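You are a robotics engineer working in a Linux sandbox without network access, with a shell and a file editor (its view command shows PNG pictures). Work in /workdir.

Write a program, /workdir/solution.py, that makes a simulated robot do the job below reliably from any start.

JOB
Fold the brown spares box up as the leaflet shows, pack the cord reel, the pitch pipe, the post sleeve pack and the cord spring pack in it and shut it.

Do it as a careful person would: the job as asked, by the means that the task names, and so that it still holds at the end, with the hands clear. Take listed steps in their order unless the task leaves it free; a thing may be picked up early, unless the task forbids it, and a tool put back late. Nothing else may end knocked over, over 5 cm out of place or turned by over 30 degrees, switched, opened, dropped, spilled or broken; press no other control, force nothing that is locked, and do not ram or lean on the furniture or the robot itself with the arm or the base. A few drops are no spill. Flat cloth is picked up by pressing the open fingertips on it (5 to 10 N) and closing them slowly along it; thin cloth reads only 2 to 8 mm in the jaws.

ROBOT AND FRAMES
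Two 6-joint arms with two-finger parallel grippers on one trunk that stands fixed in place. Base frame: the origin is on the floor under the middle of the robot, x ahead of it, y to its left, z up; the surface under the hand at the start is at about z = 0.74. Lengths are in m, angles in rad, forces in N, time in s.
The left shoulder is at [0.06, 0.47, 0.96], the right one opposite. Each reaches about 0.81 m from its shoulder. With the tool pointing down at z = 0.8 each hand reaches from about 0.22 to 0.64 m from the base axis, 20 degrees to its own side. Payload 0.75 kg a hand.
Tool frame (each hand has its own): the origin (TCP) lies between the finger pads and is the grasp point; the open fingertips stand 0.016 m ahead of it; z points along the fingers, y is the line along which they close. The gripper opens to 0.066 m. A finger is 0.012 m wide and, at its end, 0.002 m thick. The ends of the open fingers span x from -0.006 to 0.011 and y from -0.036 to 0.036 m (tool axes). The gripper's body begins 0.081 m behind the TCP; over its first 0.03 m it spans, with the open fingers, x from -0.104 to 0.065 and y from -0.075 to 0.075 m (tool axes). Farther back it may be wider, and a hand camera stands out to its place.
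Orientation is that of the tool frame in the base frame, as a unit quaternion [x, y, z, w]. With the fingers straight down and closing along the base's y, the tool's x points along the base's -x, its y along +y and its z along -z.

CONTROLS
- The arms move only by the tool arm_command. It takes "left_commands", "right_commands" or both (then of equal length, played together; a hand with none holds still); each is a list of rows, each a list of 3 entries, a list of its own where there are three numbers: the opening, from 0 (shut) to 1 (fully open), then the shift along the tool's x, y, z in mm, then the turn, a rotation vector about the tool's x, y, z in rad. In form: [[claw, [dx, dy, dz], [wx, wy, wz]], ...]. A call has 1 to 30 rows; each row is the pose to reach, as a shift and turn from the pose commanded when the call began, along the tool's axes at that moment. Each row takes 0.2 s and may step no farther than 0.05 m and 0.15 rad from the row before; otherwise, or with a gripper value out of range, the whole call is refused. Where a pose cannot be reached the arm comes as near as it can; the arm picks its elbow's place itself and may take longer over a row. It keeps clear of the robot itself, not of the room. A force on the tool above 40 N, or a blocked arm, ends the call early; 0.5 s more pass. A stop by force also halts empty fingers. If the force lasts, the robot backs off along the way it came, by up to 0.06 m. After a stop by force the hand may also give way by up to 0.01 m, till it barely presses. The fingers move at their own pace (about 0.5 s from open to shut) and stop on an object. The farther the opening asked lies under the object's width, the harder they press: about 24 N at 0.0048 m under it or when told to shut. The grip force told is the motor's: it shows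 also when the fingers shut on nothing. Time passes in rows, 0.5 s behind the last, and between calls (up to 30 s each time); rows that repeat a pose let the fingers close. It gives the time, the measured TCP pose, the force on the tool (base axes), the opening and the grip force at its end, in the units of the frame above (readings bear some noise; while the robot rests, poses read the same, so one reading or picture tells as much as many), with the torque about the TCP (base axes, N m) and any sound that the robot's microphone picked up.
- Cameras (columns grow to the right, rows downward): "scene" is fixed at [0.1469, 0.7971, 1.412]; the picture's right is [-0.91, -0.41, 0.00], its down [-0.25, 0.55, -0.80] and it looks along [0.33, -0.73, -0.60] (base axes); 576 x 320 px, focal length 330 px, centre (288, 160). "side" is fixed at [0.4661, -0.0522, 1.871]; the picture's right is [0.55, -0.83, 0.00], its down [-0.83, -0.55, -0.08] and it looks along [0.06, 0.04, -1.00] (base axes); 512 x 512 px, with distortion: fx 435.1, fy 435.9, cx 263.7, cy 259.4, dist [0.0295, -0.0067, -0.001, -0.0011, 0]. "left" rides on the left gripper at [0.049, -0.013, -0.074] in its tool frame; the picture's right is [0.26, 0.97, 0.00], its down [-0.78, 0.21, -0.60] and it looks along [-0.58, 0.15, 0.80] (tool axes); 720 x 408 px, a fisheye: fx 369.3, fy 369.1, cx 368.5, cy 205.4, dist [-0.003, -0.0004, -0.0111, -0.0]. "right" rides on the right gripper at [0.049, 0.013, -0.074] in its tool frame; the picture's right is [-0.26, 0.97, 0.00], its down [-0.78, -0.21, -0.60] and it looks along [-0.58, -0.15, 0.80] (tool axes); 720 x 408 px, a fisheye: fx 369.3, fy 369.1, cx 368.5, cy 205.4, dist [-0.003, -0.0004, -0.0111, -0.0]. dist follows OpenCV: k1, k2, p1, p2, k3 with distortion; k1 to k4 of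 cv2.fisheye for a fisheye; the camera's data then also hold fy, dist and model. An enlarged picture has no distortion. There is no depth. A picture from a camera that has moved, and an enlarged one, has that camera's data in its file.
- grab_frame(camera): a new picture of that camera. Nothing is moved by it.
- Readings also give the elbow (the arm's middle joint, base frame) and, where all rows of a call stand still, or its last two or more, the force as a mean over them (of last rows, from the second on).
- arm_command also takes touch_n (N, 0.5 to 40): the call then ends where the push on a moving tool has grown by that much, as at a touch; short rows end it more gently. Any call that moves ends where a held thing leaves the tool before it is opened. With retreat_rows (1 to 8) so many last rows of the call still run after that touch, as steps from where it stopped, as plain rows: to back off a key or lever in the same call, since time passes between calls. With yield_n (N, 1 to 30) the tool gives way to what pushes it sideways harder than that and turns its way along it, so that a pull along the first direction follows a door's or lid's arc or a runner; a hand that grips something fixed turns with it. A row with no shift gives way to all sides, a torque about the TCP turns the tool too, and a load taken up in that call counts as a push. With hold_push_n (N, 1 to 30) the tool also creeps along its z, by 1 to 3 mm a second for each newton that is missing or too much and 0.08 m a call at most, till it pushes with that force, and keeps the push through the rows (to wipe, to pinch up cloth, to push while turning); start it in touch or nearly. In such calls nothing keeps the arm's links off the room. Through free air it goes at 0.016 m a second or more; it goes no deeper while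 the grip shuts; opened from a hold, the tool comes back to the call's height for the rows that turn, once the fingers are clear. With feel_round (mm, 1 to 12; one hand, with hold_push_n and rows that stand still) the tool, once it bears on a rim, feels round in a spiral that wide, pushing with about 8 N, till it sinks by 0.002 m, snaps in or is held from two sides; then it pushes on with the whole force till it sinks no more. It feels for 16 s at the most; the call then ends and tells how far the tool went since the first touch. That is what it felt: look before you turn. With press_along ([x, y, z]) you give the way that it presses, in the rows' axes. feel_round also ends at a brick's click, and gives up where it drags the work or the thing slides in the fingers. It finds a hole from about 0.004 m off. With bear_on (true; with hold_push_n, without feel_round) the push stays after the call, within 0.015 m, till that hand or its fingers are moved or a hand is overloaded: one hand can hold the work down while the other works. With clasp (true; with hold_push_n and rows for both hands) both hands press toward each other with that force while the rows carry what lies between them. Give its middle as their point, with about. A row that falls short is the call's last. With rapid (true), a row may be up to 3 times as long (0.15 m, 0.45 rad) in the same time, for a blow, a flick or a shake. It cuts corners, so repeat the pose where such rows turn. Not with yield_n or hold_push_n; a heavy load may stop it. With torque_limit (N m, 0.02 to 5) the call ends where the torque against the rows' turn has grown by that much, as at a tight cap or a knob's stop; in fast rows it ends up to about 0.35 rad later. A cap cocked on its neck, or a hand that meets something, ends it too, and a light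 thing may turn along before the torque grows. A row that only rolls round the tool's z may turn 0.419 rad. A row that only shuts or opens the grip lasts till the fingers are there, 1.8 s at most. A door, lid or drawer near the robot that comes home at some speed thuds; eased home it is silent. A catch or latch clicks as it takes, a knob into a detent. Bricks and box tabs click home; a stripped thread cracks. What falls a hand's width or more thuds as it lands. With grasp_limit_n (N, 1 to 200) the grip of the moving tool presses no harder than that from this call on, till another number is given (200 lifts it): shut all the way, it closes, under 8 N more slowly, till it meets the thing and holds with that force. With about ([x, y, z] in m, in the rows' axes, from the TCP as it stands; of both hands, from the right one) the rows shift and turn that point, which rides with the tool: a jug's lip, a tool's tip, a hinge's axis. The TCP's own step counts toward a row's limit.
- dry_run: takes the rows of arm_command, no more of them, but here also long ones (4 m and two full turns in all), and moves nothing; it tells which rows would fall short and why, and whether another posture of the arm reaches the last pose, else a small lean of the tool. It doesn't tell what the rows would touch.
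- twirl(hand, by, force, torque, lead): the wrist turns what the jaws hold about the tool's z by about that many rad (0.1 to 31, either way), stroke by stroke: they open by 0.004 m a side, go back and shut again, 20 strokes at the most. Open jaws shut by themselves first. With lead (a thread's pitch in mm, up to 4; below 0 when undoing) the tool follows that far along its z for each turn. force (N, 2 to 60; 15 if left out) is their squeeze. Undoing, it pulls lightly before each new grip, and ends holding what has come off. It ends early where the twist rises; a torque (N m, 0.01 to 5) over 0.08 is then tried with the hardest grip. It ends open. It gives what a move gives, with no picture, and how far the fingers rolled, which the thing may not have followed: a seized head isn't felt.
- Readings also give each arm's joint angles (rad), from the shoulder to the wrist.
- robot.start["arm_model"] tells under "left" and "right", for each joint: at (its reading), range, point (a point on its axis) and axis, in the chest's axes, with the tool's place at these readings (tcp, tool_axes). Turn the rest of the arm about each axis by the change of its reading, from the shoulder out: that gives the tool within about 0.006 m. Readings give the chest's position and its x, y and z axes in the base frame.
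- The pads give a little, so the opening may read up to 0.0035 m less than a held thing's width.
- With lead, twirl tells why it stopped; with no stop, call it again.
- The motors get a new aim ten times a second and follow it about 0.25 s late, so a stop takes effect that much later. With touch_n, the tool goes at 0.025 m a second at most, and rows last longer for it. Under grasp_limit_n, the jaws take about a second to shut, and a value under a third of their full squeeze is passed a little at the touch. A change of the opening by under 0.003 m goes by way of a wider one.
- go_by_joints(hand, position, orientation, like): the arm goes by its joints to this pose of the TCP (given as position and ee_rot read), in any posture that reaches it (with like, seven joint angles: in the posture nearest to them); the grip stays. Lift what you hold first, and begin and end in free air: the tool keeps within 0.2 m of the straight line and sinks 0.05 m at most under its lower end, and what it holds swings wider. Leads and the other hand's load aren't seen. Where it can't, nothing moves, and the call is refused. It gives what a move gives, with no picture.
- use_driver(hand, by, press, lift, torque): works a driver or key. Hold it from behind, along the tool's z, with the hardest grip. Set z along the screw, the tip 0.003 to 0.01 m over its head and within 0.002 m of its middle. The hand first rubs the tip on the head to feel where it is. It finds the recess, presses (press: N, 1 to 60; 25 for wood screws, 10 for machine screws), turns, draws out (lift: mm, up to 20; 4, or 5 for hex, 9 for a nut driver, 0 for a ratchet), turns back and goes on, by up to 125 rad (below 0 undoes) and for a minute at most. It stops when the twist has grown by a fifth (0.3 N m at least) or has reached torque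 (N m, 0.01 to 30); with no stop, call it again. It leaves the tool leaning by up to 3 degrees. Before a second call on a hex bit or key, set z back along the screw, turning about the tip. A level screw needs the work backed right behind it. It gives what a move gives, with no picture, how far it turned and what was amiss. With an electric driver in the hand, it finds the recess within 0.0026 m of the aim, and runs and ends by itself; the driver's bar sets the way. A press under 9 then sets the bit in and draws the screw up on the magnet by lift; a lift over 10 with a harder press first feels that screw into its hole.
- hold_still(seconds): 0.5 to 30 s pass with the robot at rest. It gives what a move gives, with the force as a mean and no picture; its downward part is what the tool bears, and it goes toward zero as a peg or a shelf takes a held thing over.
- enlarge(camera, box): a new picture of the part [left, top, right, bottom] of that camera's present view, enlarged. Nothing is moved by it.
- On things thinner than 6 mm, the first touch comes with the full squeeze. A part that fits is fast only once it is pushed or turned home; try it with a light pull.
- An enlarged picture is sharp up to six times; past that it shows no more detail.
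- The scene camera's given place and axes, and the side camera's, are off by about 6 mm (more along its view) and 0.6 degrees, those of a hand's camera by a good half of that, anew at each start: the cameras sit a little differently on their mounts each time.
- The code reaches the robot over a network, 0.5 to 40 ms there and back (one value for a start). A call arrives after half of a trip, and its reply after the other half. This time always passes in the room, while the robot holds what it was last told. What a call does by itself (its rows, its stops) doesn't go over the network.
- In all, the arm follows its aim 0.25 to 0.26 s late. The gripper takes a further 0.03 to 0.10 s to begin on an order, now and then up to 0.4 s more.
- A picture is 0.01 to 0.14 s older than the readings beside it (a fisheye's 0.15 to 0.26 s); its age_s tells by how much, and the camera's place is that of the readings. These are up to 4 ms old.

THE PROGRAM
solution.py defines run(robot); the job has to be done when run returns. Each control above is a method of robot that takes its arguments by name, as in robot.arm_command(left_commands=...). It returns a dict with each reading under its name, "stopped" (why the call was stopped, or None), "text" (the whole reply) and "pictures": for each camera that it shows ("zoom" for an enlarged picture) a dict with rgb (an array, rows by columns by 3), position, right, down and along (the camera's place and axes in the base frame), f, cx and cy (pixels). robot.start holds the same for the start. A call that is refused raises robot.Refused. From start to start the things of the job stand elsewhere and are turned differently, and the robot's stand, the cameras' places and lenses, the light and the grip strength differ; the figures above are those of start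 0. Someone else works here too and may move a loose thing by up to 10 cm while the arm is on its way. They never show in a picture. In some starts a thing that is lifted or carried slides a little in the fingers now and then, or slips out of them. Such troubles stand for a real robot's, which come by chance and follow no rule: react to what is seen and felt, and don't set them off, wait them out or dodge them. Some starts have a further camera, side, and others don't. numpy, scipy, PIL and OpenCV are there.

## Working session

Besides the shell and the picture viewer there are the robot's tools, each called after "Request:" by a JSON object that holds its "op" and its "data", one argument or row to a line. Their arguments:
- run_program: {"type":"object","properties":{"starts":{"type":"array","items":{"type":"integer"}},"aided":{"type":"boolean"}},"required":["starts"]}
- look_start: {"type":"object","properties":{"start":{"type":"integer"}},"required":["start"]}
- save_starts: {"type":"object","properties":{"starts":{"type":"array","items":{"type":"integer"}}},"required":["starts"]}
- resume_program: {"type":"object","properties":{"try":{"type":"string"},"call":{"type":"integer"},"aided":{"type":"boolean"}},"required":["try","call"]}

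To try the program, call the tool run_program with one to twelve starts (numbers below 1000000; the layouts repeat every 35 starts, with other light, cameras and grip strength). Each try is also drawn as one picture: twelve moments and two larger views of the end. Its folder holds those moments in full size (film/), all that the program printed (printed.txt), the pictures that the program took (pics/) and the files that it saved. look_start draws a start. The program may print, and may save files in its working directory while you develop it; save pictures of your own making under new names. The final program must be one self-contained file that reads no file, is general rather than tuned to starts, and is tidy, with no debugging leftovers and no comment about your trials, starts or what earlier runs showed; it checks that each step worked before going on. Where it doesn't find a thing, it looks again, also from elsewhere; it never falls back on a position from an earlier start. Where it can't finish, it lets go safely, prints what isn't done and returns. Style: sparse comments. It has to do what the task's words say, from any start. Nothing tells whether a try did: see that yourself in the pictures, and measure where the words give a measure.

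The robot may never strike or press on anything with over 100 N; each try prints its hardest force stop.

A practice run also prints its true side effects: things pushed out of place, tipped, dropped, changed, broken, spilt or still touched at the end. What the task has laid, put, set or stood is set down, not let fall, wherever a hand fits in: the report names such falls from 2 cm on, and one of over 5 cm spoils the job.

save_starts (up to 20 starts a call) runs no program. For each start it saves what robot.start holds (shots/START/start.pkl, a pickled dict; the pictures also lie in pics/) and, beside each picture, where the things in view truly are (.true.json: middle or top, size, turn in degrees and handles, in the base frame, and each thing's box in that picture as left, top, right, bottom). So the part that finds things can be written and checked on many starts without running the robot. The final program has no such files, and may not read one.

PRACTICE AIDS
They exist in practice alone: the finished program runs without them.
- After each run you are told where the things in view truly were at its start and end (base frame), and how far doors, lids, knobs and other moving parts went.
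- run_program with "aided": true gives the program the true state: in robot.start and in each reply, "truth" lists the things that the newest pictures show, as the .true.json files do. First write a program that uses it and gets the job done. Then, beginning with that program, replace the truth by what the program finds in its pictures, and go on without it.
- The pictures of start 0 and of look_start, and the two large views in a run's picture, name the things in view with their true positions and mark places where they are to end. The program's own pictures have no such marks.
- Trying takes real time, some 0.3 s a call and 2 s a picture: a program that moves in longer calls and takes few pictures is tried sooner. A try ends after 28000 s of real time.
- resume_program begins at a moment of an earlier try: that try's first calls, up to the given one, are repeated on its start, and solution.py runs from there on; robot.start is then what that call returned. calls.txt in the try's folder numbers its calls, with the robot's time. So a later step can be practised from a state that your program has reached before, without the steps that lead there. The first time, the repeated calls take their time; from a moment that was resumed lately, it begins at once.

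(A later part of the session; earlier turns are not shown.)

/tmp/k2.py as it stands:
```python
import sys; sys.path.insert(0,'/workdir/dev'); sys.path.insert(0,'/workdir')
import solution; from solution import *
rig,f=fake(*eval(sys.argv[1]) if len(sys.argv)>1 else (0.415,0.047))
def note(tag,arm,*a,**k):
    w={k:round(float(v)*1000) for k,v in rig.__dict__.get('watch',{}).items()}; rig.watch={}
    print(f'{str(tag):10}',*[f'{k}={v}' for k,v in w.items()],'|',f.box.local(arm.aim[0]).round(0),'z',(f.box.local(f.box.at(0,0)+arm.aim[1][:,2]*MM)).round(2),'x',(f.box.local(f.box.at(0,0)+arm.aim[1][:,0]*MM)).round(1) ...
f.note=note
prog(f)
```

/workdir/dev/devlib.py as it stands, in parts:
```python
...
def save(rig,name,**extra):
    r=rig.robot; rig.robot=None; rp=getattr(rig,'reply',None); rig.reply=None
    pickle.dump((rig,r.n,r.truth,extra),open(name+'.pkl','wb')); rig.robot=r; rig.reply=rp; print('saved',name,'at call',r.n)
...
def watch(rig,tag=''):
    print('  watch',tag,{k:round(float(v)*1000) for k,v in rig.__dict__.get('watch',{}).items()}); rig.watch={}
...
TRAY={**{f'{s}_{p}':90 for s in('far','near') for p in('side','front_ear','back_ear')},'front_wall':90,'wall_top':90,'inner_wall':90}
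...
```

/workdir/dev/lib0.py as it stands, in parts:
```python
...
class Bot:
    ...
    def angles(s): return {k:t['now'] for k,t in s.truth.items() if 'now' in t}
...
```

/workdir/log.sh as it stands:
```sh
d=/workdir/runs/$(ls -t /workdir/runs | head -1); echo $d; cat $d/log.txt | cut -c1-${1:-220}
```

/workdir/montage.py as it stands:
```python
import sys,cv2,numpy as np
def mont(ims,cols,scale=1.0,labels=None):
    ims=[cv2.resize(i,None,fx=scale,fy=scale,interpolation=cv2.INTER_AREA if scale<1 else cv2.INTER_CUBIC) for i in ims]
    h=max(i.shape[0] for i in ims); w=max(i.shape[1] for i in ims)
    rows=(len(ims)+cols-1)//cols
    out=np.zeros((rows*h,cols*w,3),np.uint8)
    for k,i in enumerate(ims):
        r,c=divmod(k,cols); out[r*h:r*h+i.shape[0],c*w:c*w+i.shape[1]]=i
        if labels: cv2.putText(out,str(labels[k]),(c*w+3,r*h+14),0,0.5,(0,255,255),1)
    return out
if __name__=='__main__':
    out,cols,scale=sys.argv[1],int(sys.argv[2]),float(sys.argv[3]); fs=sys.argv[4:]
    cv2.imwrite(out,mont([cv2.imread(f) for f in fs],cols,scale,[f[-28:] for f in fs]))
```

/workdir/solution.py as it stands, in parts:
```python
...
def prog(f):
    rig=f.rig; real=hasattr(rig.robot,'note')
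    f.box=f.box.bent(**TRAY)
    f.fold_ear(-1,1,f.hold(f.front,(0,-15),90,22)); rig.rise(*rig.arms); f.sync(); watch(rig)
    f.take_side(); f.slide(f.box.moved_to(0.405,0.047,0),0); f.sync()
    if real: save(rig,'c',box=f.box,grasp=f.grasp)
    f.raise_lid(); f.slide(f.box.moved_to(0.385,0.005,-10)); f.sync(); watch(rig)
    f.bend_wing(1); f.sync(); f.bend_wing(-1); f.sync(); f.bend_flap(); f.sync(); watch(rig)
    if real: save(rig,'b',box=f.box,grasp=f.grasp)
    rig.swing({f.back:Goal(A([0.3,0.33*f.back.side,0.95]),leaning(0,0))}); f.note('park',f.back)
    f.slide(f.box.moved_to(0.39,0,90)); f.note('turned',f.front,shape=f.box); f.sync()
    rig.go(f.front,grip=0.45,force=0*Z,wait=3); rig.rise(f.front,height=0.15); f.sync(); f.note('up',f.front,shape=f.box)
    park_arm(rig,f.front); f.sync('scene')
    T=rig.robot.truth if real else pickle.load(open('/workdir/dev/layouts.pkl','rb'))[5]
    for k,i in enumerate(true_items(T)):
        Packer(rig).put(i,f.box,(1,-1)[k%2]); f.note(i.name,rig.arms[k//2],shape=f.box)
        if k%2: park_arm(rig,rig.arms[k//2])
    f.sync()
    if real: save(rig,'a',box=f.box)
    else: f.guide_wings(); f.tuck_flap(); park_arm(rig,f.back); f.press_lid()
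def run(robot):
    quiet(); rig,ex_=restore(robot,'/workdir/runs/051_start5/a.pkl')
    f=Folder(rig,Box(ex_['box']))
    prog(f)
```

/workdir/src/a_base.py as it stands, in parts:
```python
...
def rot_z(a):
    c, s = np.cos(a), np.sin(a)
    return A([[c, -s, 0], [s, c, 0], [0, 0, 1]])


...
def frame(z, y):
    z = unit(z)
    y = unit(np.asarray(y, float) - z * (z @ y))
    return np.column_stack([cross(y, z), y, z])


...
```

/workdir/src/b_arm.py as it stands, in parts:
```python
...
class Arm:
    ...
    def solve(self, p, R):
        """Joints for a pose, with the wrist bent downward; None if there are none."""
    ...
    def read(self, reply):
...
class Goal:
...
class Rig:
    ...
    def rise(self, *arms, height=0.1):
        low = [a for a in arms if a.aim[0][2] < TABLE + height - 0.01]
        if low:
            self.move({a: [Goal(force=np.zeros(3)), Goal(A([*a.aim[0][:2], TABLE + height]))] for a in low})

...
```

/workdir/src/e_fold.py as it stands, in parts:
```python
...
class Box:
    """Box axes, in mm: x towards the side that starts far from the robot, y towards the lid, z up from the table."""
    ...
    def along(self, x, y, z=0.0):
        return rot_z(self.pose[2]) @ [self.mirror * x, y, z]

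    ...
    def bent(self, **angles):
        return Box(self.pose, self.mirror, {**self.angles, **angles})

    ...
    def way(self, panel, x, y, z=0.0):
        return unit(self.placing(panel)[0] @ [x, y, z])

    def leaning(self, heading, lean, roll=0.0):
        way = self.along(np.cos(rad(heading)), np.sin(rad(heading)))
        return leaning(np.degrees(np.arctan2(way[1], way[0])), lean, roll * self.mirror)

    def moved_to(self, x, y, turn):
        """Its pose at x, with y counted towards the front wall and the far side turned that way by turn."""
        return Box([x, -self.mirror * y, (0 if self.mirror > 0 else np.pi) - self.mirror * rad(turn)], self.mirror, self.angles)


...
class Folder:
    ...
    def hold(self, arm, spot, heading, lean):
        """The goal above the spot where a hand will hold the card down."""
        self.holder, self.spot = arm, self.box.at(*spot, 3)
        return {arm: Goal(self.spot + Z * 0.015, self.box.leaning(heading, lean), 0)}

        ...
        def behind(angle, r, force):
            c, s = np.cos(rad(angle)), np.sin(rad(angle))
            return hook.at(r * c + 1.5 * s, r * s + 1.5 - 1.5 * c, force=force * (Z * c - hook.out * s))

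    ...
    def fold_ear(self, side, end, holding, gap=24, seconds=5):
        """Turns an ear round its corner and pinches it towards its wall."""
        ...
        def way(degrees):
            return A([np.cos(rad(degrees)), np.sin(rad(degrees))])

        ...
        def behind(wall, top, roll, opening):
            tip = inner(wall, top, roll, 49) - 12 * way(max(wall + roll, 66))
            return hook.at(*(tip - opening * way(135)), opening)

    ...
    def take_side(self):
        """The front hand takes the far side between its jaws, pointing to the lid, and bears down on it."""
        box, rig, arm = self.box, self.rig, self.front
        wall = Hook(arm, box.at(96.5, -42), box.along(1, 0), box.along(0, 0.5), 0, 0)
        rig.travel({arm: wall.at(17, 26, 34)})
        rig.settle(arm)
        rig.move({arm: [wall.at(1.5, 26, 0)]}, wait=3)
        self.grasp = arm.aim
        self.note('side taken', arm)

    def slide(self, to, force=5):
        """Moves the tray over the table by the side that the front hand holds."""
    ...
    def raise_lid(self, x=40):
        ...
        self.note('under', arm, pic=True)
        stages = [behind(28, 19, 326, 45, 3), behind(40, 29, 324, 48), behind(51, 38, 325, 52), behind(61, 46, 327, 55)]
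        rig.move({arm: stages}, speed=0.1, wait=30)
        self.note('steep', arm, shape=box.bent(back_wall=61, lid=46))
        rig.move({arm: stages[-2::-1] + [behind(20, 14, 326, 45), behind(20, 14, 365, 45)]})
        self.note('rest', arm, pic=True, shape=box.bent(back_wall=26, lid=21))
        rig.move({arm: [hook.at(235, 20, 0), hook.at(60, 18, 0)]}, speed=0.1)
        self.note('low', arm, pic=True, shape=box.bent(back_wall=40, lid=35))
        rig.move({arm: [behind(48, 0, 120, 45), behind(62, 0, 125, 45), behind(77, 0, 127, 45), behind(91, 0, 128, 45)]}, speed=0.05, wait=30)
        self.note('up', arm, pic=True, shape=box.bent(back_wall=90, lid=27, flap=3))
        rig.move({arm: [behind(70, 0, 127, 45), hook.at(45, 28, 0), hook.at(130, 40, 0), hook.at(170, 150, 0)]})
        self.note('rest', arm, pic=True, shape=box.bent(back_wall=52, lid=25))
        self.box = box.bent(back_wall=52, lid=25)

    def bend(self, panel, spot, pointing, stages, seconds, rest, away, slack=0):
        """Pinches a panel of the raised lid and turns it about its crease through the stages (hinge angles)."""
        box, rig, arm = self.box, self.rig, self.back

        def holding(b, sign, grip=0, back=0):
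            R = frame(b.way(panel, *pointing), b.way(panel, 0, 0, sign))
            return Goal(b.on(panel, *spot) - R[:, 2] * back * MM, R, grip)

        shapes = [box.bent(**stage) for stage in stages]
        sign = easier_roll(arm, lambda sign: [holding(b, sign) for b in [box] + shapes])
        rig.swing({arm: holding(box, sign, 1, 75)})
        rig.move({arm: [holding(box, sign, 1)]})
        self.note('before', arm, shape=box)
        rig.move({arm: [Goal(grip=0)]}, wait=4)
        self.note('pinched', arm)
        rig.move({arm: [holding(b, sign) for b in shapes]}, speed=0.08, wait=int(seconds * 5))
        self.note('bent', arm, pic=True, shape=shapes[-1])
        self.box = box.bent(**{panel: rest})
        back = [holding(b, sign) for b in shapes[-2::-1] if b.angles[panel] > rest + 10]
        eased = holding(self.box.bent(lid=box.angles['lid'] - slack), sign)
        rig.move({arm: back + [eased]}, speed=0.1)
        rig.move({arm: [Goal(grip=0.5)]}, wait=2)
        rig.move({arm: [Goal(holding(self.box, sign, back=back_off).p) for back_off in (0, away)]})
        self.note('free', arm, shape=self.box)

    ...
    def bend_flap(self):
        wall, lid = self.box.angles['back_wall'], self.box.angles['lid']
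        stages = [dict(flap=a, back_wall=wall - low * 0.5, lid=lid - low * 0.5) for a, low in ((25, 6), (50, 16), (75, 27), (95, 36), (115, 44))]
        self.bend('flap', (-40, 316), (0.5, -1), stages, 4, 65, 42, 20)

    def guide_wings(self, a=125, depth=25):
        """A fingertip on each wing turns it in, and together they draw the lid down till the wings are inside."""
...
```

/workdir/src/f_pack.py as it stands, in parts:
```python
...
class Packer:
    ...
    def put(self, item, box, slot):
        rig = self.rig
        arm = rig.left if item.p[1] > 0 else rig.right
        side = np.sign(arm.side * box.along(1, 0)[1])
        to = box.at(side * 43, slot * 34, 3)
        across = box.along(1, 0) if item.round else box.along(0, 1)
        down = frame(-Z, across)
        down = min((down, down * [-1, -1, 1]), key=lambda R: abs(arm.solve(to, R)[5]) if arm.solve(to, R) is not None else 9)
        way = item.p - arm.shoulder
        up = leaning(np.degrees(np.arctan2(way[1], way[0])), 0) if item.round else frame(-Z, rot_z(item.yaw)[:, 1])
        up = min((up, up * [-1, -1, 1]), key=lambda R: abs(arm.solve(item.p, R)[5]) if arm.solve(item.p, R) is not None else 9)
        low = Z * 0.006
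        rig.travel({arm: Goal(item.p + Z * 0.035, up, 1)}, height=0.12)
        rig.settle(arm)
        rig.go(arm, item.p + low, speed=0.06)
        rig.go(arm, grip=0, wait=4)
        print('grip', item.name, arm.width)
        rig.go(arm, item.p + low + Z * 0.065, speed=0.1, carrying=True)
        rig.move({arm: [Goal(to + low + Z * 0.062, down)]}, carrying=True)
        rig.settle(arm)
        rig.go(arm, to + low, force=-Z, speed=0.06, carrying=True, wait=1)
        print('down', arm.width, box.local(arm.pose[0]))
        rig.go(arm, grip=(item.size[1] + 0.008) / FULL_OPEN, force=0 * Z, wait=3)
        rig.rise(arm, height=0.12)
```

```bash
cd /workdir && sed -i 's/box.at(96.5, -42), box.along(1, 0)/box.at(96.5, -36), box.along(1, 0)/' src/e_fold.py && python3 - <<'E'
s=open('/workdir/src/f_pack.py').read()
s=s.replace("""        down = min((down, down * [-1, -1, 1]), key=lambda R: abs(arm.solve(to, R)[5]) if arm.solve(to, R) is not None else 9)
""","""        down = max((down, down * [-1, -1, 1]), key=lambda R: R[:, 0] @ (box.along(0, 1) - Y * arm.side))
""")
s=s.replace("""        up = leaning(np.degrees(np.arctan2(way[1], way[0])), 0) if item.round else frame(-Z, rot_z(item.yaw)[:, 1])
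        up = min((up, up * [-1, -1, 1]), key=lambda R: abs(arm.solve(item.p, R)[5]) if arm.solve(item.p, R) is not None else 9)
""","""        up = leaning(np.degrees(np.arctan2(way[1], way[0])), 0, 60 * arm.side) if item.round else frame(-Z, rot_z(item.yaw)[:, 1])
        up = min((up, up * [-1, -1, 1]), key=lambda R: abs(arm.solve(item.p, R)[5] - 0.5 * arm.solve(to, down)[5]) if arm.solve(item.p, R) is not None else 9)
""")
open('/workdir/src/f_pack.py','w').write(s)
s=open('/workdir/solution.py').read()
s=s.replace("""    f.box=f.box.bent(**TRAY)
    f.fold_ear(-1,1,f.hold(f.front,(0,-15),90,22)); rig.rise(*rig.arms); f.sync(); watch(rig)
    f.take_side(); f.slide(f.box.moved_to(0.405,0.047,0),0); f.sync()
    if real: save(rig,'c',box=f.box,grasp=f.grasp)
""","""    f.box=f.box.bent(**TRAY)
    if real: rig.go(f.front,grip=0.5,wait=3); rig.rise(f.front); f.sync()
    f.take_side(); f.slide(f.box.moved_to(0.405,0.047,0),0); f.sync()
    if real: save(rig,'c',box=f.box,grasp=f.grasp)
""").replace("051_start5/a.pkl","053_start5/c.pkl").replace("Box(ex_['box'])","ex_['box']")
open('/workdir/solution.py','w').write(s)
E
python3 /tmp/k2.py "(0.432,0.067,6)" 2>&1 | cut -c1-230 | grep -A1 ^down
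```

```text
down 0.0 [46.0002 29.2489 -2.1461]
cord reel  hands=9000 plat=91 -foot=-442 body z=94 elbow=88 q4=51 | [ 43.  34. 120.] z [ 0. -0. -1.] x [0. 1. 0.] q [-0.9  0.8  0.9 -0.   1.4  2.3] left:flap 26 right:near_wing 250
--
down 0.0 [ 46.7365 -38.4603  -1.1775]
pitch pipe hands=9000 plat=72 -foot=-572 body z=94 elbow=93 q4=95 | [ 43. -34. 120.] z [ 0. -0. -1.] x [-0.  1.  0.] q [-1.   0.7  1.2  0.   1.3  2.2] left:flap 94 right:near_wing 250
--
down 0.0 [-45.9947  29.2432  -2.1386]
post sleeve pack hands=9000 plat=60 -foot=-451 body z=94 elbow=88 q4=52 | [-43.  34. 120.] z [ 0. -0. -1.] x [ 1. -0.  0.] q [ 0.9  0.8  0.9 -0.   1.4  2.4] left:far_wing 209 right:flap 13
--
down 0.0 [-46.7308 -38.4746  -1.171 ]
cord spring pack hands=9000 plat=102 -foot=-421 body z=94 elbow=100 q4=64 | [-43. -34. 120.] z [ 0. -0. -1.] x [ 1. -0.  0.] q [ 1.   0.7  1.2 -0.   1.3  2.5] left:far_wing 209 right:flap 81
```

Request:
{"op": "resume_program", "data": {
  "try": "053_start5",
  "call": 272,
  "aided": true
}}

```text
start 5: the program ran to its end; ended at 570 s after 160 calls; force stops 0; side effects: none; picture: runs/054_start5/film.png
truly, at the start (base frame, m): brown spares box middle [0.419, 0.119, 0.741], turned -172.0 degrees; cord reel middle [0.348, 0.378, 0.751], turned 176.0 degrees; brown spares box inside top [0.419, 0.117, 0.743], turned -172.0 degrees; pitch pipe middle [0.539, 0.362, 0.749], turned -23.0 degrees; post sleeve pack middle [0.317, -0.304, 0.75], turned -81.0 degrees; cord spring pack middle [0.388, -0.306, 0.749], turned -107.0 degrees; brown spares box right lid wing middle [0.34, -0.117, 0.741], turned to 0.0 degrees (shut 90.0, open 0.0); brown spares box right back ear middle [0.314, -0.009, 0.741], turned to 0.0 degrees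 (shut 90.0, open 0.0); brown spares box lid middle [0.45, -0.098, 0.741], turned to 0.0 degrees (shut 90.0, open 0.0); brown spares box back wall middle [0.435, 0.008, 0.741], turned to -0.0 degrees (shut 90.0, open 0.0); brown spares box front wall middle [0.403, 0.23, 0.741], turned to -0.0 degrees (shut 90.0, open 0.0); brown spares box wall top middle [0.398, 0.259, 0.741], turned to -0.0 degrees (shut 90.0, open 0.0); brown spares box right front ear middle [0.282, 0.213, 0.741], turned to -0.0 degrees (shut 90.0, open 0.0); brown spares box inner wall middle [0.394, 0.287, 0.741], turned to -0.0 degrees (shut 90.0, open 0.0); brown spares box lid flap middle [0.465, -0.199, 0.741], turned to 0.0 degrees (shut 90.0, open 0.0); brown spares box right side middle [0.298, 0.102, 0.741], turned to 0.0 degrees (shut 90.0, open 0.0)
truly, at the end (base frame, m): brown spares box middle [0.384, 0.002, 0.741], turned -91.0 degrees; cord reel middle [0.422, 0.042, 0.754], turned 73.0 degrees; brown spares box inside top [0.386, 0.002, 0.743], turned -91.0 degrees; pitch pipe middle [0.353, 0.045, 0.752], turned -131.0 degrees; post sleeve pack middle [0.418, -0.042, 0.753], turned -91.0 degrees; cord spring pack middle [0.352, -0.039, 0.752], turned -91.0 degrees; brown spares box left side middle [0.385, 0.099, 0.767], turned to 89.8 degrees (shut 90.0, open 0.0); brown spares box right side middle [0.383, -0.094, 0.767], turned to 90.3 degrees (shut 90.0, open 0.0); brown spares box right front ear middle [0.3, -0.064, 0.767], turned to 89.6 degrees (shut 90.0, open 0.0); brown spares box left back ear middle [0.469, 0.07, 0.767], turned to 88.5 degrees (shut 90.0, open 0.0); brown spares box right back ear middle [0.469, -0.066, 0.767], turned to 85.3 degrees (shut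 90.0, open 0.0); brown spares box wall top middle [0.301, 0.003, 0.792], turned to 93.7 degrees (shut 90.0, open 0.0); brown spares box left lid wing middle [0.584, 0.106, 0.811], turned to 47.8 degrees (shut 90.0, open 0.0); brown spares box right lid wing middle [0.582, -0.105, 0.811], turned to 48.0 degrees (shut 90.0, open 0.0); brown spares box inner wall middle [0.305, 0.003, 0.767], turned to 85.5 degrees (shut 90.0, open 0.0); brown spares box front wall middle [0.297, 0.003, 0.767], turned to 89.5 degrees (shut 90.0, open 0.0)
truly, parts that move: brown spares box right lid wing turns from 90 (shut) to 0 (open) degrees: 0 at the start, 0 to 96.7 on the way, 48 at the end; brown spares box right back ear turns from 90 (shut) to 0 (open) degrees: 0 at the start, 0 to 147.1 on the way, 85.3 at the end; brown spares box lid turns from 90 (shut) to 0 (open) degrees: 0 at the start, -0.2 to 58.4 on the way, 23.7 at the end; brown spares box back wall turns from 90 (shut) to 0 (open) degrees: -0 at the start, -1.1 to 74.2 on the way, 10.4 at the end; brown spares box front wall turns from 90 (shut) to 0 (open) degrees: -0 at the start, -0 to 89.5 on the way, 89.5 at the end; brown spares box wall top turns from 90 (shut) to 0 (open) degrees: -0 at the start, -0 to 94 on the way, 93.7 at the end; brown spares box right front ear turns from 90 (shut) to 0 (open) degrees: -0 at the start, -0 to 89.6 on the way, 89.6 at the end; brown spares box inner wall turns from 90 (shut) to 0 (open) degrees: -0 at the start, -0 to 85.5 on the way, 85.5 at the end
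```

```bash
cd /workdir && ./log.sh | sed 's/[LR]S=9[01].. //g; s/[LR]FE=89.6 //g; s/FW=89.5 WT=9[34].. IW=85.. //; s/[LR]BE=8[5-8].. //g'
```

```text
/workdir/runs/054_start5
[275] sync | | box [0.403, 0.048, 0.742] 180.0 0
     model {'back_wall': -0.0, 'lid': 0.0, 'flap': 0.4, 'far_wing': 0.4, 'near_wing': 0.3}
  side taken: p [ 97.  -34.2  27.9] err [-1.   1.8 -0.8] F [-6. -5.  0.] w 2.0 N 23 [282]  | BW=-0.8 | box [0.404, 0.046, 0.744] 180.0 0
[284] sync | BW=-1.1 | box [0.407, 0.045, 0.745] 179.0 1
     model {'back_wall': -1.1, 'lid': 0.0, 'flap': 0.4, 'far_wing': 0.4, 'near_wing': 0.3}
saved c at call 284
  tipped: p [ 78.4 -39.5  77.2] err [-1.5  0.2 -3.6] F [ 9.  5. -4.] w 2.0 N 23 [289]  | | box [0.399, 0.047, 0.771] 180.0 15
  under: p [ 38.3 305.5 100.4] err [-1.7 -1.6 -1.8] F [ 2.  1. -5.] w 0.0 N 19 [293]  | LID=13.5 FL=2.5 | box [0.403, 0.049, 0.743] 179.0 1
  steep: p [ 40.6  60.9 226.7] err [ 0.6  0.8 -1.8] F [-5.  5. -0.] w 0.0 N 18 [297]  | LS=89.9 LID=58.4 FL=2.5 | box [0.405, 0.048, 0.742] 179.0 0
  rest: p [ 37.9 323.1 141. ] err [-2.1 -2.5 -1.4] F [ 9. -1. -3.] w 0.0 N 18 [300]  | LS=89.8 LID=27.9 FL=1.4 | box [0.405, 0.048, 0.742] 179.0 0
  low: p [ 38.7 147.2  19.5] err [-1.3  0.6  0.1] F [-7.  5.  4.] w 0.0 N 19 [303]  | LS=89.8 BW=30.9 LID=42.3 | box [0.405, 0.048, 0.742] 179.0 0
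  up: p [40.4 92.4 39.7] err [ 0.4  2.  -3.2] F [-5.  7.  2.] w 0.0 N 18 [307]  | LS=89.8 BW=74.2 LID=31.7 | box [0.406, 0.05, 0.742] 179.0 0
  rest: p [ 38.4 256.1 150.5] err [-1.6 -0.5 -1. ] F [-2.  0. -5.] w 0.0 N 18 [310]  | LS=89.6 LID=29.2 FL=1.2 | box [0.406, 0.05, 0.741] 179.0 0
[312] sync | LS=89.7 LID=29.2 FL=1.1 | box [0.384, 0.009, 0.741] 171.0 0
     model {'back_wall': np.float64(33.5), 'lid': 29.2, 'flap': 1.1, 'far_wing': 0.3, 'near_wing': 0.3}
  watch  {'hands': 77, 'plat': 101, '-foot': -573, 'body z': 35, 'elbow': 89, 'q4': 47}
  before: p [116.  182.8 133.2] err [-3.   0.4  0. ] F [ 2. -1.  4.] w 65.7 N 0 [315]  | LS=89.7 LID=29.4 FL=1.1 | box [0.384, 0.008, 0.741] 171.0 0
  pinched: p [115.4 182.8 129.7] err [-3.6  0.3 -3.4] F [ 3. -1.  3.] w 2.0 N 23 [317]  | LS=89.6 LID=30.6 FL=1.1 | box [0.384, 0.009, 0.741] 170.0 0
  bent: p [ 87.3 159.6 142.8] err [-0.9  0.8 -2.5] F [ 9. -7. -1.] w 2.1 N 23 [320]  | LS=89.6 LID=29.3 FL=1.1 LW=96.2 | box [0.384, 0.008, 0.741] 171.0 0
  free: p [116.1 190.  208.4] err [-1.4 -1.4 -3.6] F [-1. -0. -5.] w 33.0 N 0 [324]  | LS=89.7 LID=28.0 FL=1.1 LW=47.9 | box [0.384, 0.007, 0.741] 171.0 0
[325] sync | LS=89.7 LID=28.0 FL=1.1 LW=47.9 | box [0.384, 0.007, 0.741] 171.0 0
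     model {'back_wall': np.float64(34.1), 'lid': 28.0, 'flap': 1.1, 'far_wing': 47.9, 'near_wing': 0.3}
  before: p [-121.   184.7  132.7] err [-2.   1.5 -0.3] F [-2.  6.  1.] w 65.9 N 0 [329]  | LS=89.6 LID=27.9 FL=1.1 RW=0.6 | box [0.384, 0.007, 0.741] 171.0 0
  pinched: p [-120.1  182.2  133.1] err [-1.1 -1.   0.1] F [-1.  5.  1.] w 2.0 N 23 [331]  | LS=89.6 LID=28.4 FL=1.1 | box [0.384, 0.007, 0.741] 171.0 0
  bent: p [-90.5 159.4 145.9] err [-2.3 -0.3  0.4] F [-5.  7.  1.] w 2.0 N 23 [334]  | LS=89.7 LID=29.3 FL=1.1 RW=96.7 | box [0.384, 0.008, 0.742] 170.0 0
  free: p [-118.8  193.3  213.6] err [-1.3  0.3  1.9] F [ 0.  0. -4.] w 33.0 N 0 [338]  | LS=89.9 BW=33.3 FL=1.1 RW=48.0 | box [0.384, 0.007, 0.742] 171.0 0
[339] sync | LS=89.9 BW=33.3 FL=1.1 RW=48.0 | box [0.384, 0.007, 0.742] 171.0 0
     model {'back_wall': np.float64(33.6), 'lid': np.float64(27.9), 'flap': 1.1, 'far_wing': 47.9, 'near_wing': 48.0}
  before: p [-41.4 214.1 186.9] err [-1.4  0.3  0.2] F [-3.  5. -0.] w 65.9 N 0 [342]  | LS=89.9 LID=28.4 FL=1.1 RW=48.0 | box [0.384, 0.007, 0.741] 171.0 0
  pinched: p [-39.9 213.4 186.8] err [ 0.1 -0.3 -0. ] F [-3.  5.  1.] w 2.0 N 23 [344]  | LS=89.9 LID=28.1 FL=1.1 RW=48.0 | box [0.384, 0.007, 0.742] 171.0 0
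  bent: p [-39.6 278.   73. ] err [ 0.4 -3.4  0.7] F [0. 5. 3.] w 2.0 N 23 [348]  | LS=89.9 LID=20.3 FL=109.4 RW=48.0 LW=47.8 | box [0.384, 0.007, 0.741] 171.0 0
  free: p [-59.7 175.4 214.8] err [-0.9  0.3 -0.8] F [-0.  8. -1.] w 33.0 N 0 [352]  | LS=89.8 BW=10.6 FL=60.4 RW=48.0 | box [0.383, 0.006, 0.741] 171.0 0
[353] sync | LS=89.8 BW=10.6 FL=60.4 RW=48.0 | box [0.383, 0.006, 0.741] 171.0 0
     model {'back_wall': np.float64(10.5), 'lid': np.float64(23.5), 'flap': 60.4, 'far_wing': 47.9, 'near_wing': 48.0}
  watch  {'hands': 9000, 'plat': 0, '-foot': -522, 'body z': 77, 'elbow': 138, 'q4': 32}
saved b at call 353
  park: p [-31.  343.4 212.5] err [-1.6 -1.4  2.5] F [ 5. -5.  2.] w 33.0 N 0 [356]  | LS=89.8 BW=10.6 FL=60.4 | box [0.383, 0.006, 0.741] 170.0 0
  turned: p [100.3 -39.7  26. ] err [ 2.2 -2.3 -2.6] F [ 5. -2.  4.] w 2.0 N 23 [358]  | LS=89.8 BW=10.4 | box [0.384, 0.002, 0.742] -91.0 0
[359] sync | LS=89.8 BW=10.4 | box [0.384, 0.002, 0.742] -91.0 0
     model {'back_wall': 10.4, 'lid': np.float64(23.5), 'flap': 60.4, 'far_wing': 47.9, 'near_wing': 48.0}
[362] sync | LS=89.8 BW=10.4 | box [0.384, 0.002, 0.741] -91.0 0
     model {'back_wall': 10.4, 'lid': np.float64(23.5), 'flap': 60.4, 'far_wing': 47.9, 'near_wing': 48.0}
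  up: p [ 94.9 -34.4 151. ] err [-0.8 -2.   1. ] F [ 0.  1. -4.] w 30.0 N 0 [363]  | LS=89.8 BW=10.4 | box [0.384, 0.002, 0.741] -91.0 0
[365] sync | LS=89.8 LW=47.8 | box [0.384, 0.002, 0.741] -91.0 0
     model {'back_wall': 10.4, 'lid': np.float64(23.5), 'flap': 60.4, 'far_wing': 47.8, 'near_wing': 48.0}
grip cord reel 0.0486
down 0.0486 [41.7385 34.4419 10.2139]
  cord reel: p [ 41.2  34.8 116.5] err [-1.8  0.8 -3.5] F [ 0.  0. -3.] w 57.5 N 0 [380]  | LS=89.8 BW=10.4 | box [0.384, 0.002, 0.741] -91.0 0
grip pitch pipe 0.0512
down 0.0512 [ 43.5798 -35.5963  11.3932]
  pitch pipe: p [ 42.2 -34.9 121.8] err [-0.8 -0.9  1.8] F [-0.  0. -4.] w 61.3 N 0 [396]  | LS=89.8 BW=10.4 | box [0.384, 0.002, 0.741] -91.0 0
grip post sleeve pack 0.0405
down 0.0405 [-43.7531  32.1546  11.1809]
  post sleeve pack: p [-44.5  32.  120. ] err [-1.5 -2.  -0. ] F [-2. -1. -5.] w 50.4 N 0 [414]  | LS=89.8 BW=10.4 RW=48.0 | box [0.384, 0.002, 0.741] -91.0 0
grip cord spring pack 0.035
down 0.035 [-42.7045 -33.6324   8.4582]
  cord spring pack: p [-43.3 -34.2 115.5] err [-0.3 -0.2 -4.5] F [-2. -1. -4.] w 44.0 N 0 [429]  | LS=89.8 BW=10.4 | box [0.384, 0.002, 0.741] -91.0 0
[432] sync | LS=89.8 WT=93.7 IW=85.5 RW=48.0 LW=47.8 | box [0.384, 0.002, 0.741] -91.0 0
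     model {'back_wall': 10.4, 'lid': np.float64(23.5), 'flap': 60.4, 'far_wing': 47.8, 'near_wing': 48.0}
saved a at call 432
```

```bash
cd /workdir
python3 - <<'E'
s=open('src/e_fold.py').read()
s=s.replace("""behind(91, 0, 128, 45)]}, speed=0.05, wait=30)
""","""behind(91, 0, 128, 45), Goal(force=box.along(0, -5))]},
                 speed=0.05, wait=35)
        self.note('holder', self.front)
""")
s=s.replace("back_wall=wall - low * 0.5, lid=lid - low * 0.5) for a, low in ((25, 6), (50, 16), (75, 27), (95, 36), (115, 44))]","back_wall=wall - low * 0.3, lid=lid - low * 0.7) for a, low in ((25, 5), (50, 12), (75, 20), (97, 27), (118, 33))]")
s=s.replace("eased = holding(self.box.bent(lid=box.angles['lid'] - slack), sign)","eased = holding(self.box.bent(lid=box.angles['lid'] - slack), sign)")
s=s.replace("self.box = box.bent(back_wall=52, lid=25)","self.box = box.bent(back_wall=46, lid=29)")
open('src/e_fold.py','w').write(s)
s=open('/workdir/solution.py').read()
s=s.replace("""    if real: rig.go(f.front,grip=0.5,wait=3); rig.rise(f.front); f.sync()
    f.take_side(); f.slide(f.box.moved_to(0.405,0.047,0),0); f.sync()
    if real: save(rig,'c',box=f.box,grasp=f.grasp)
""","""    if not real: f.take_side(); f.slide(f.box.moved_to(0.405,0.047,0),0); f.sync()
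""").replace("053_start5/c.pkl","054_start5/c.pkl").replace("ex_['box'])","ex_['box']); f.grasp=ex_['grasp']")
s=s.replace("    else: f.guide_wings();","    f.guide_wings(); f.sync(); f.sync('scene')\n    if real: save(rig,'d',box=f.box)\n    else:")
open('/workdir/solution.py','w').write(s)
E
cat solution.py; python3 /tmp/k2.py "(0.432,0.067,6)" 2>&1 | cut -c1-230 | sed -n '18,24p'
```

```text
import sys; sys.path.insert(0,'/workdir/dev')
from devlib import *
def prog(f):
    rig=f.rig; real=hasattr(rig.robot,'note')
    f.box=f.box.bent(**TRAY)
    if not real: f.take_side(); f.slide(f.box.moved_to(0.405,0.047,0),0); f.sync()
    f.raise_lid(); f.slide(f.box.moved_to(0.385,0.005,-10)); f.sync(); watch(rig)
    f.bend_wing(1); f.sync(); f.bend_wing(-1); f.sync(); f.bend_flap(); f.sync(); watch(rig)
    if real: save(rig,'b',box=f.box,grasp=f.grasp)
    rig.swing({f.back:Goal(A([0.3,0.33*f.back.side,0.95]),leaning(0,0))}); f.note('park',f.back)
    f.slide(f.box.moved_to(0.39,0,90)); f.note('turned',f.front,shape=f.box); f.sync()
    rig.go(f.front,grip=0.45,force=0*Z,wait=3); rig.rise(f.front,height=0.15); f.sync(); f.note('up',f.front,shape=f.box)
    park_arm(rig,f.front); f.sync('scene')
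    T=rig.robot.truth if real else pickle.load(open('/workdir/dev/layouts.pkl','rb'))[5]
    for k,i in enumerate(true_items(T)):
        Packer(rig).put(i,f.box,(1,-1)[k%2]); f.note(i.name,rig.arms[k//2],shape=f.box)
        if k%2: park_arm(rig,rig.arms[k//2])
    f.sync()
    if real: save(rig,'a',box=f.box)
    f.guide_wings(); f.sync(); f.sync('scene')
    if real: save(rig,'d',box=f.box)
    else: f.tuck_flap(); park_arm(rig,f.back); f.press_lid()
def run(robot):
    quiet(); rig,ex_=restore(robot,'/workdir/runs/054_start5/c.pkl')
    f=Folder(rig,ex_['box']); f.grasp=ex_['grasp']
    prog(f)
free       hands=9000 plat=81 -foot=-525 body z=80 elbow=175 q4=92 | [-118.  144.  230.] z [ 0.1  -0.15 -0.98] x [ 0.7  0.7 -0. ] q [ 1.1  0.   1.8 -0.1  1.1 -1. ] left:far_side 7 right:flap 48
before     hands=9000 plat=136 -foot=-525 body z=80 elbow=179 q4=81 | [-40. 168. 211.] z [ 0.45 -0.23 -0.86] x [-0.9 -0.1 -0.4] q [ 1.1 -0.   2.  -0.5  0.8  1.6] left:far_side 7 right:flap 36
pinched    hands=9000 plat=163 -foot=-525 body z=80 elbow=203 q4=81 | [-40. 168. 211.] z [ 0.45 -0.23 -0.86] x [-0.9 -0.1 -0.4] q [ 1.1 -0.   2.  -0.5  0.8  1.6] 
bent       hands=99 plat=59 -foot=-525 body z=80 elbow=149 q4=94 | [-40. 234. 146.] z [ 0.45  0.84 -0.31] x [-0.9  0.4 -0.2] q [ 1.2  0.8  1.5 -0.7  2.   1.2] left:far_side 7 right:flap 3
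free       hands=9000 plat=68 -foot=-525 body z=80 elbow=117 q4=153 | [-59. 123. 230.] z [ 0.45  0.45 -0.77] x [-0.9  0.2 -0.4] q [ 1.2  0.6  1.2 -0.6  1.8  1.2] left:far_side 7 right:flap 45
  watch  {}
park       hands=9000 plat=163 -foot=-525 body z=80 elbow=129 q4=123 | [-26. 345. 210.] z [-0.  0. -1.] x [-1.   0.2  0. ] q [ 0.5 -0.2  2.1  0.   1.2  0.5] 
```

Request:
{"op": "resume_program", "data": {
  "try": "054_start5",
  "call": 284,
  "aided": true
}}

```text
start 5: the program ran to its end; ended at 582 s after 173 calls; force stops 0; side effects: spares box left dust is still touched; picture: runs/055_start5/film.png
truly, at the start (base frame, m): brown spares box middle [0.419, 0.119, 0.741], turned -172.0 degrees; cord reel middle [0.348, 0.378, 0.751], turned 176.0 degrees; brown spares box inside top [0.419, 0.117, 0.743], turned -172.0 degrees; pitch pipe middle [0.539, 0.362, 0.749], turned -23.0 degrees; post sleeve pack middle [0.317, -0.304, 0.75], turned -81.0 degrees; cord spring pack middle [0.388, -0.306, 0.749], turned -107.0 degrees; brown spares box right lid wing middle [0.34, -0.117, 0.741], turned to 0.0 degrees (shut 90.0, open 0.0); brown spares box right back ear middle [0.314, -0.009, 0.741], turned to 0.0 degrees (shut 90.0, open 0.0); brown spares box lid middle [0.45, -0.098, 0.741], turned to 0.0 degrees (shut 90.0, open 0.0); brown spares box back wall middle [0.435, 0.008, 0.741], turned to -0.0 degrees (shut 90.0, open 0.0); brown spares box front wall middle [0.403, 0.23, 0.741], turned to -0.0 degrees (shut 90.0, open 0.0); brown spares box wall top middle [0.398, 0.259, 0.741], turned to -0.0 degrees (shut 90.0, open 0.0); brown spares box right front ear middle [0.282, 0.213, 0.741], turned to -0.0 degrees (shut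 90.0, open 0.0); brown spares box inner wall middle [0.394, 0.287, 0.741], turned to -0.0 degrees (shut 90.0, open 0.0); brown spares box lid flap middle [0.465, -0.199, 0.741], turned to 0.0 degrees (shut 90.0, open 0.0); brown spares box right side middle [0.298, 0.102, 0.741], turned to 0.0 degrees (shut 90.0, open 0.0)
truly, at the end (base frame, m): brown spares box middle [0.358, 0.024, 0.741], turned -99.0 degrees; brown spares box inside top [0.36, 0.024, 0.743], turned -99.0 degrees; post sleeve pack middle [0.387, -0.025, 0.753], turned -100.0 degrees; brown spares box left lid wing middle [0.381, 0.134, 0.808], turned to -0.6 degrees (shut 90.0, open 0.0); brown spares box right lid wing middle [0.347, -0.087, 0.808], turned to 0.2 degrees (shut 90.0, open 0.0); brown spares box left side middle [0.373, 0.12, 0.767], turned to 89.4 degrees (shut 90.0, open 0.0); brown spares box right side middle [0.343, -0.071, 0.767], turned to 89.5 degrees (shut 90.0, open 0.0); brown spares box left front ear middle [0.286, 0.104, 0.767], turned to 89.6 degrees (shut 90.0, open 0.0); brown spares box lid middle [0.367, 0.023, 0.807], turned to 82.6 degrees (shut 90.0, open 0.0); brown spares box right back ear middle [0.43, -0.056, 0.767], turned to 89.4 degrees (shut 90.0, open 0.0); brown spares box lid flap middle [0.275, 0.038, 0.806], turned to 61.1 degrees (shut 90.0, open 0.0); brown spares box wall top middle [0.276, 0.037, 0.792], turned to 93.0 degrees (shut 90.0, open 0.0); brown spares box inner wall middle [0.28, 0.037, 0.767], turned to 86.2 degrees (shut 90.0, open 0.0); brown spares box front wall middle [0.272, 0.038, 0.767], turned to 89.4 degrees (shut 90.0, open 0.0); brown spares box right front ear middle [0.265, -0.029, 0.767], turned to 89.6 degrees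 (shut 90.0, open 0.0); brown spares box back wall middle [0.445, 0.011, 0.767], turned to 86.9 degrees (shut 90.0, open 0.0)
truly, parts that move: brown spares box right lid wing turns from 90 (shut) to 0 (open) degrees: 0 at the start, 0 to 96.6 on the way, 0.2 at the end; brown spares box right back ear turns from 90 (shut) to 0 (open) degrees: 0 at the start, 0 to 89.4 on the way, 89.4 at the end; brown spares box lid turns from 90 (shut) to 0 (open) degrees: 0 at the start, -0.2 to 82.8 on the way, 82.6 at the end; brown spares box back wall turns from 90 (shut) to 0 (open) degrees: -0 at the start, -1.1 to 86.9 on the way, 86.9 at the end; brown spares box front wall turns from 90 (shut) to 0 (open) degrees: -0 at the start, -0 to 89.5 on the way, 89.4 at the end; brown spares box wall top turns from 90 (shut) to 0 (open) degrees: -0 at the start, -0 to 93.9 on the way, 93 at the end; brown spares box right front ear turns from 90 (shut) to 0 (open) degrees: -0 at the start, -0 to 89.6 on the way, 89.6 at the end; brown spares box inner wall turns from 90 (shut) to 0 (open) degrees: -0 at the start, -0 to 86.2 on the way, 86.2 at the end
```

```bash
cd /workdir && cat > lg.sh <<'E'
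./log.sh 260 | sed 's/[LR]S=\(9[01]\|89\).. //g; s/[LR]FE=89.. //g; s/FW=89.. WT=9[34].. IW=85.. //; s/[LR]BE=8[5-8].. //g; s/np.float64//g' | grep -v '^     model'
E
chmod +x lg.sh; ./lg.sh
```

```text
/workdir/runs/055_start5
  tipped: p [ 78.6 -39.2  77.2] err [-1.4  0.4 -3.6] F [ 8.  6. -2.] w 2.0 N 23 [289]  | | box [0.4, 0.047, 0.771] 180.0 15
  under: p [ 38.2 306.1  99.6] err [-1.8 -1.  -2.6] F [-2.  2. -5.] w 0.0 N 18 [293]  | LID=12.8 FL=2.4 | box [0.403, 0.048, 0.744] 179.0 1
  steep: p [ 40.7  60.5 227.4] err [ 0.7  0.3 -1.2] F [-3.  4.  1.] w 0.0 N 18 [297]  | LID=55.9 FL=2.5 | box [0.405, 0.047, 0.742] 180.0 0
  rest: p [ 38.  323.4 140.8] err [-2.  -2.2 -1.6] F [ 7. -2. -3.] w 0.0 N 18 [300]  | LID=26.6 FL=1.4 | box [0.405, 0.047, 0.742] 180.0 0
  low: p [ 37.9 147.2  19.7] err [-2.1  0.6  0.3] F [-7.  5.  5.] w 0.0 N 18 [303]  | BW=32.9 LID=39.7 | box [0.405, 0.047, 0.742] 180.0 0
  holder: p [ 94.5 -40.6  24.3] err [-0.8 -0.9 -4.4] F [-2. -2.  7.] w 2.1 N 22 [307]  | RBE=89.2 LBE=89.2 BW=82.8 LID=29.9 | box [0.405, 0.051, 0.743] 178.0 1
  up: p [37.2 85.9 41.3] err [-2.8 -4.5 -1.7] F [-3.  6.  1.] w 0.0 N 18 [309]  | RBE=89.2 LBE=89.2 BW=82.8 LID=29.9 | box [0.405, 0.051, 0.743] 178.0 1
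  rest: p [ 38.5 256.1 147.1] err [-1.5 -0.5 -4.3] F [-1. -0. -5.] w 0.0 N 18 [312]  | LID=28.1 FL=1.1 | box [0.406, 0.05, 0.742] 178.0 0
[314] sync | LID=28.1 FL=1.1 | box [0.384, 0.009, 0.741] 171.0 0
  watch  {'hands': 77, 'plat': 101, '-foot': -573, 'body z': 35, 'elbow': 89, 'q4': 47}
  before: p [115.6 173.8 138.4] err [-3.4  0.3 -1.2] F [ 2. -1.  3.] w 65.7 N 0 [317]  | LID=28.3 FL=1.1 | box [0.384, 0.009, 0.741] 170.0 0
  pinched: p [116.  173.5 136.5] err [-3.   0.  -3.1] F [ 3. -1.  3.] w 2.0 N 23 [319]  | LID=28.6 FL=1.1 | box [0.384, 0.009, 0.741] 170.0 0
  bent: p [ 87.9 149.3 147.5] err [-0.3  0.1 -2.8] F [ 8. -8. -1.] w 2.1 N 23 [322]  | LID=29.5 FL=1.1 LW=95.7 | box [0.384, 0.008, 0.741] 171.0 0
  free: p [117.7 178.3 214.8] err [ 0.2  0.7 -4. ] F [-2.  1. -5.] w 33.0 N 0 [326]  | BW=38.5 FL=1.1 LW=47.6 | box [0.384, 0.008, 0.741] 171.0 0
[327] sync | BW=38.5 FL=1.1 LW=47.6 | box [0.384, 0.008, 0.741] 171.0 0
  before: p [-119.3  176.4  138.3] err [-0.3  1.2 -0.5] F [-2.  4.  1.] w 65.9 N 0 [331]  | LID=26.7 FL=1.1 RW=0.6 | box [0.384, 0.008, 0.741] 171.0 0
  pinched: p [-118.6  174.9  138.5] err [ 0.4 -0.2 -0.3] F [-2.  2.  2.] w 2.0 N 23 [333]  | LID=27.0 FL=1.1 RW=0.6 | box [0.384, 0.008, 0.741] 171.0 0
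  bent: p [-90.9 151.3 149.8] err [-2.6  0.3 -0.1] F [-5.  9.  0.] w 2.0 N 23 [336]  | LID=27.4 FL=1.1 RW=96.6 | box [0.384, 0.008, 0.742] 170.0 0
  free: p [-118.6  181.4  219.3] err [-1.1  1.   1.3] F [ 0. -1. -5.] w 33.0 N 0 [340]  | BW=38.2 FL=1.1 RW=47.7 | box [0.384, 0.008, 0.741] 171.0 0
[341] sync | BW=38.2 FL=1.1 RW=47.7 | box [0.384, 0.008, 0.741] 171.0 0
  before: p [-41.3 202.7 196.7] err [-1.3  0.7  1.5] F [-0. -1.  4.] w 65.9 N 0 [344]  | LID=26.8 FL=1.1 RW=47.7 | box [0.384, 0.008, 0.741] 171.0 0
  pinched: p [-40.8 202.1 194.9] err [-0.8  0.1 -0.3] F [-2. -1.  3.] w 2.0 N 23 [346]  | LID=27.1 FL=0.8 RW=47.7 | box [0.384, 0.008, 0.741] 171.0 0
  bent: p [-39.3 253.2 120.1] err [ 0.7 -3.1  0.2] F [-1.  5.  1.] w 2.0 N 23 [350]  | LID=18.4 FL=112.4 RW=47.7 LW=47.6 | box [0.384, 0.007, 0.741] 171.0 0
  free: p [-60.9 162.4 221.3] err [-2.1  0.7 -0.5] F [-2. 10. -1.] w 33.0 N 0 [354]  | LID=27.4 FL=61.1 RW=47.7 | box [0.383, 0.007, 0.741] 171.0 0
[355] sync | LID=27.4 FL=61.1 RW=47.7 | box [0.383, 0.007, 0.741] 171.0 0
  watch  {'hands': 9000, 'plat': 47, '-foot': -522, 'body z': 80, 'elbow': 128, 'q4': 43}
saved b at call 355
  park: p [-29.4 343.2 212.2] err [-0.1 -2.7  2.2] F [ 6. -5.  2.] w 33.0 N 0 [357]  | BW=30.4 FL=61.1 | box [0.383, 0.007, 0.741] 171.0 0
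  turned: p [101.3 -38.6  25.9] err [ 3.  -2.3 -2.8] F [ 6. -2.  2.] w 2.0 N 23 [359]  | BW=30.3 | box [0.385, 0.003, 0.742] -91.0 0
[360] sync | BW=30.3 | box [0.385, 0.003, 0.742] -91.0 0
[363] sync | BW=30.3 LW=47.6 | box [0.385, 0.003, 0.741] -91.0 0
  up: p [ 94.  -34.3 151.4] err [-1.  -1.9  1.4] F [ 1.  0. -5.] w 30.0 N 0 [364]  | BW=30.3 LW=47.6 | box [0.385, 0.003, 0.741] -91.0 0
[366] sync | RW=47.7 LW=47.6 | box [0.385, 0.003, 0.741] -91.0 0
grip cord reel 0.0487
down 0.0487 [42.3344 34.207   9.9129]
  cord reel: p [ 43.6  32.7 115.2] err [ 0.6 -1.3 -4.8] F [ 1.  0. -5.] w 57.7 N 0 [380]  | BW=30.3 LID=27.2 LW=47.6 | box [0.385, 0.003, 0.741] -91.0 0
grip pitch pipe 0.0512
down 0.0512 [ 43.3037 -33.6077   9.9942]
  pitch pipe: p [ 42.1 -33.2 117.3] err [-0.9  0.8 -2.7] F [ 1. -1. -4.] w 61.3 N 0 [396]  | BW=30.3 | box [0.385, 0.004, 0.741] -91.0 0
grip post sleeve pack 0.0405
down 0.0405 [-42.2595  32.7634   8.8679]
  post sleeve pack: p [-42.3  31.5 115. ] err [ 0.7 -2.5 -5. ] F [-2. -1. -4.] w 50.4 N 0 [414]  | BW=30.3 LID=27.1 RW=47.7 | box [0.385, 0.004, 0.741] -91.0 0
grip cord spring pack 0.035
down 0.035 [-43.2864 -34.2933   9.3168]
  cord spring pack: p [-44.4 -32.4 116.6] err [-1.4  1.6 -3.4] F [-1. -2. -5.] w 44.0 N 0 [429]  | BW=30.3 | box [0.385, 0.004, 0.741] -91.0 0
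[432] sync | WT=93.7 IW=85.5 RW=47.7 LW=47.6 | box [0.385, 0.004, 0.741] -91.0 0
saved a at call 432
  beside: p [138.6 181.2 142.4] err [-0.6 -0.6 -2.6] F [ 4. -9.  2.] w 0.0 N 16 [436]  | BW=30.3 LID=27.1 FL=61.1 RW=47.7 LW=47.6 | box [0.385, 0.004, 0.741] -91.0 0
  clamped: p [ 97.5 172.5 138.7] err [  1.6   0.1 -10.7] F [-2. 11. -3.] w 0.0 N 16 [439]  | BW=35.9 LID=31.8 FL=61.1 RW=51.8 LW=53.4 | box [0.382, 0.002, 0.741] -92.0 0
  clamped: p [-98.6 172.  142.2] err [-2.7 -0.4 -7.2] F [ 4. 12. -3.] w 0.0 N 16 [440]  | BW=35.9 LID=31.8 FL=61.1 RW=51.8 LW=53.5 | box [0.382, 0.002, 0.741] -92.0 0
  (72, 22, 96): p [ 93.1  75.4 166.6] err [-0.2  1.2 -5.1] F [-2.  8. -2.] w 0.0 N 16 [442]  | BW=64.9 LID=42.0 FL=61.1 RW=49.9 LW=49.7 | box [0.381, 0.002, 0.741] -92.0 0
  (86, 32, 100): p [ 92.4  15.9 147.1] err [ 0.9  0.9 -2.7] F [-3.  7. -3.] w 0.0 N 16 [444]  | RBE=89.1 LBE=89.0 LID=49.6 FL=61.1 RW=49.9 LW=49.5 | box [0.379, 0.001, 0.741] -91.0 0
  (90, 45, 100): p [ 91.6 -12.3 123. ] err [0.2 1.6 1.1] F [0. 3. 4.] w 0.0 N 17 [446]  | RBE=89.2 LBE=89.2 LID=59.6 FL=61.1 RW=35.2 LW=34.4 | box [0.373, 0.001, 0.741] -90.0 0
  (90, 57, 100): p [ 91.3 -24.   99.8] err [-0.2  2.2  1.5] F [1. 1. 5.] w 0.0 N 16 [448]  | RBE=89.3 LBE=89.3 LID=70.7 FL=61.1 RW=18.5 LW=17.6 | box [0.373, 0.001, 0.741] -90.0 0
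  (90, 69, 100): p [ 90.7 -31.8  75.4] err [-0.8  1.7  2.7] F [0. 2. 5.] w 0.0 N 16 [450]  | RBE=89.4 LBE=89.4 LID=82.7 FL=61.1 RW=1.3 | box [0.373, 0.001, 0.741] -90.0 0
  in: p [-90.8 -32.1  75.8] err [0.6 1.4 3.2] F [2. 3. 4.] w 0.0 N 16 [452]  | RBE=89.4 LBE=89.4 LID=82.8 FL=61.1 RW=1.2 LW=-0.5 | box [0.373, 0.001, 0.741] -90.0 0
  free: p [117.6 -32.9  75.8] err [-3.3  0.6  3.2] F [-6.  4. -2.] w 0.0 N 17 [455]  | RBE=89.4 LBE=89.4 WT=93.0 LID=82.6 FL=61.1 LW=-0.6 | box [0.358, 0.024, 0.741] -99.0 0
[456] sync | RBE=89.4 LBE=89.4 WT=93.0 LID=82.6 FL=61.1 LW=-0.6 | box [0.358, 0.024, 0.741] -99.0 0
[457] sync | RBE=89.4 LBE=89.4 FW=89.4 WT=93.0 IW=86.2 LID=82.6 FL=61.1 LW=-0.6 | box [0.358, 0.024, 0.741] -99.0 0
saved d at call 457
```

```bash
cd /workdir && python3 montage.py v/m.png 2 0.9 $(ls runs/055_start5/pics/*_zoom.png | tail -4)
```

```text
(no output)
```

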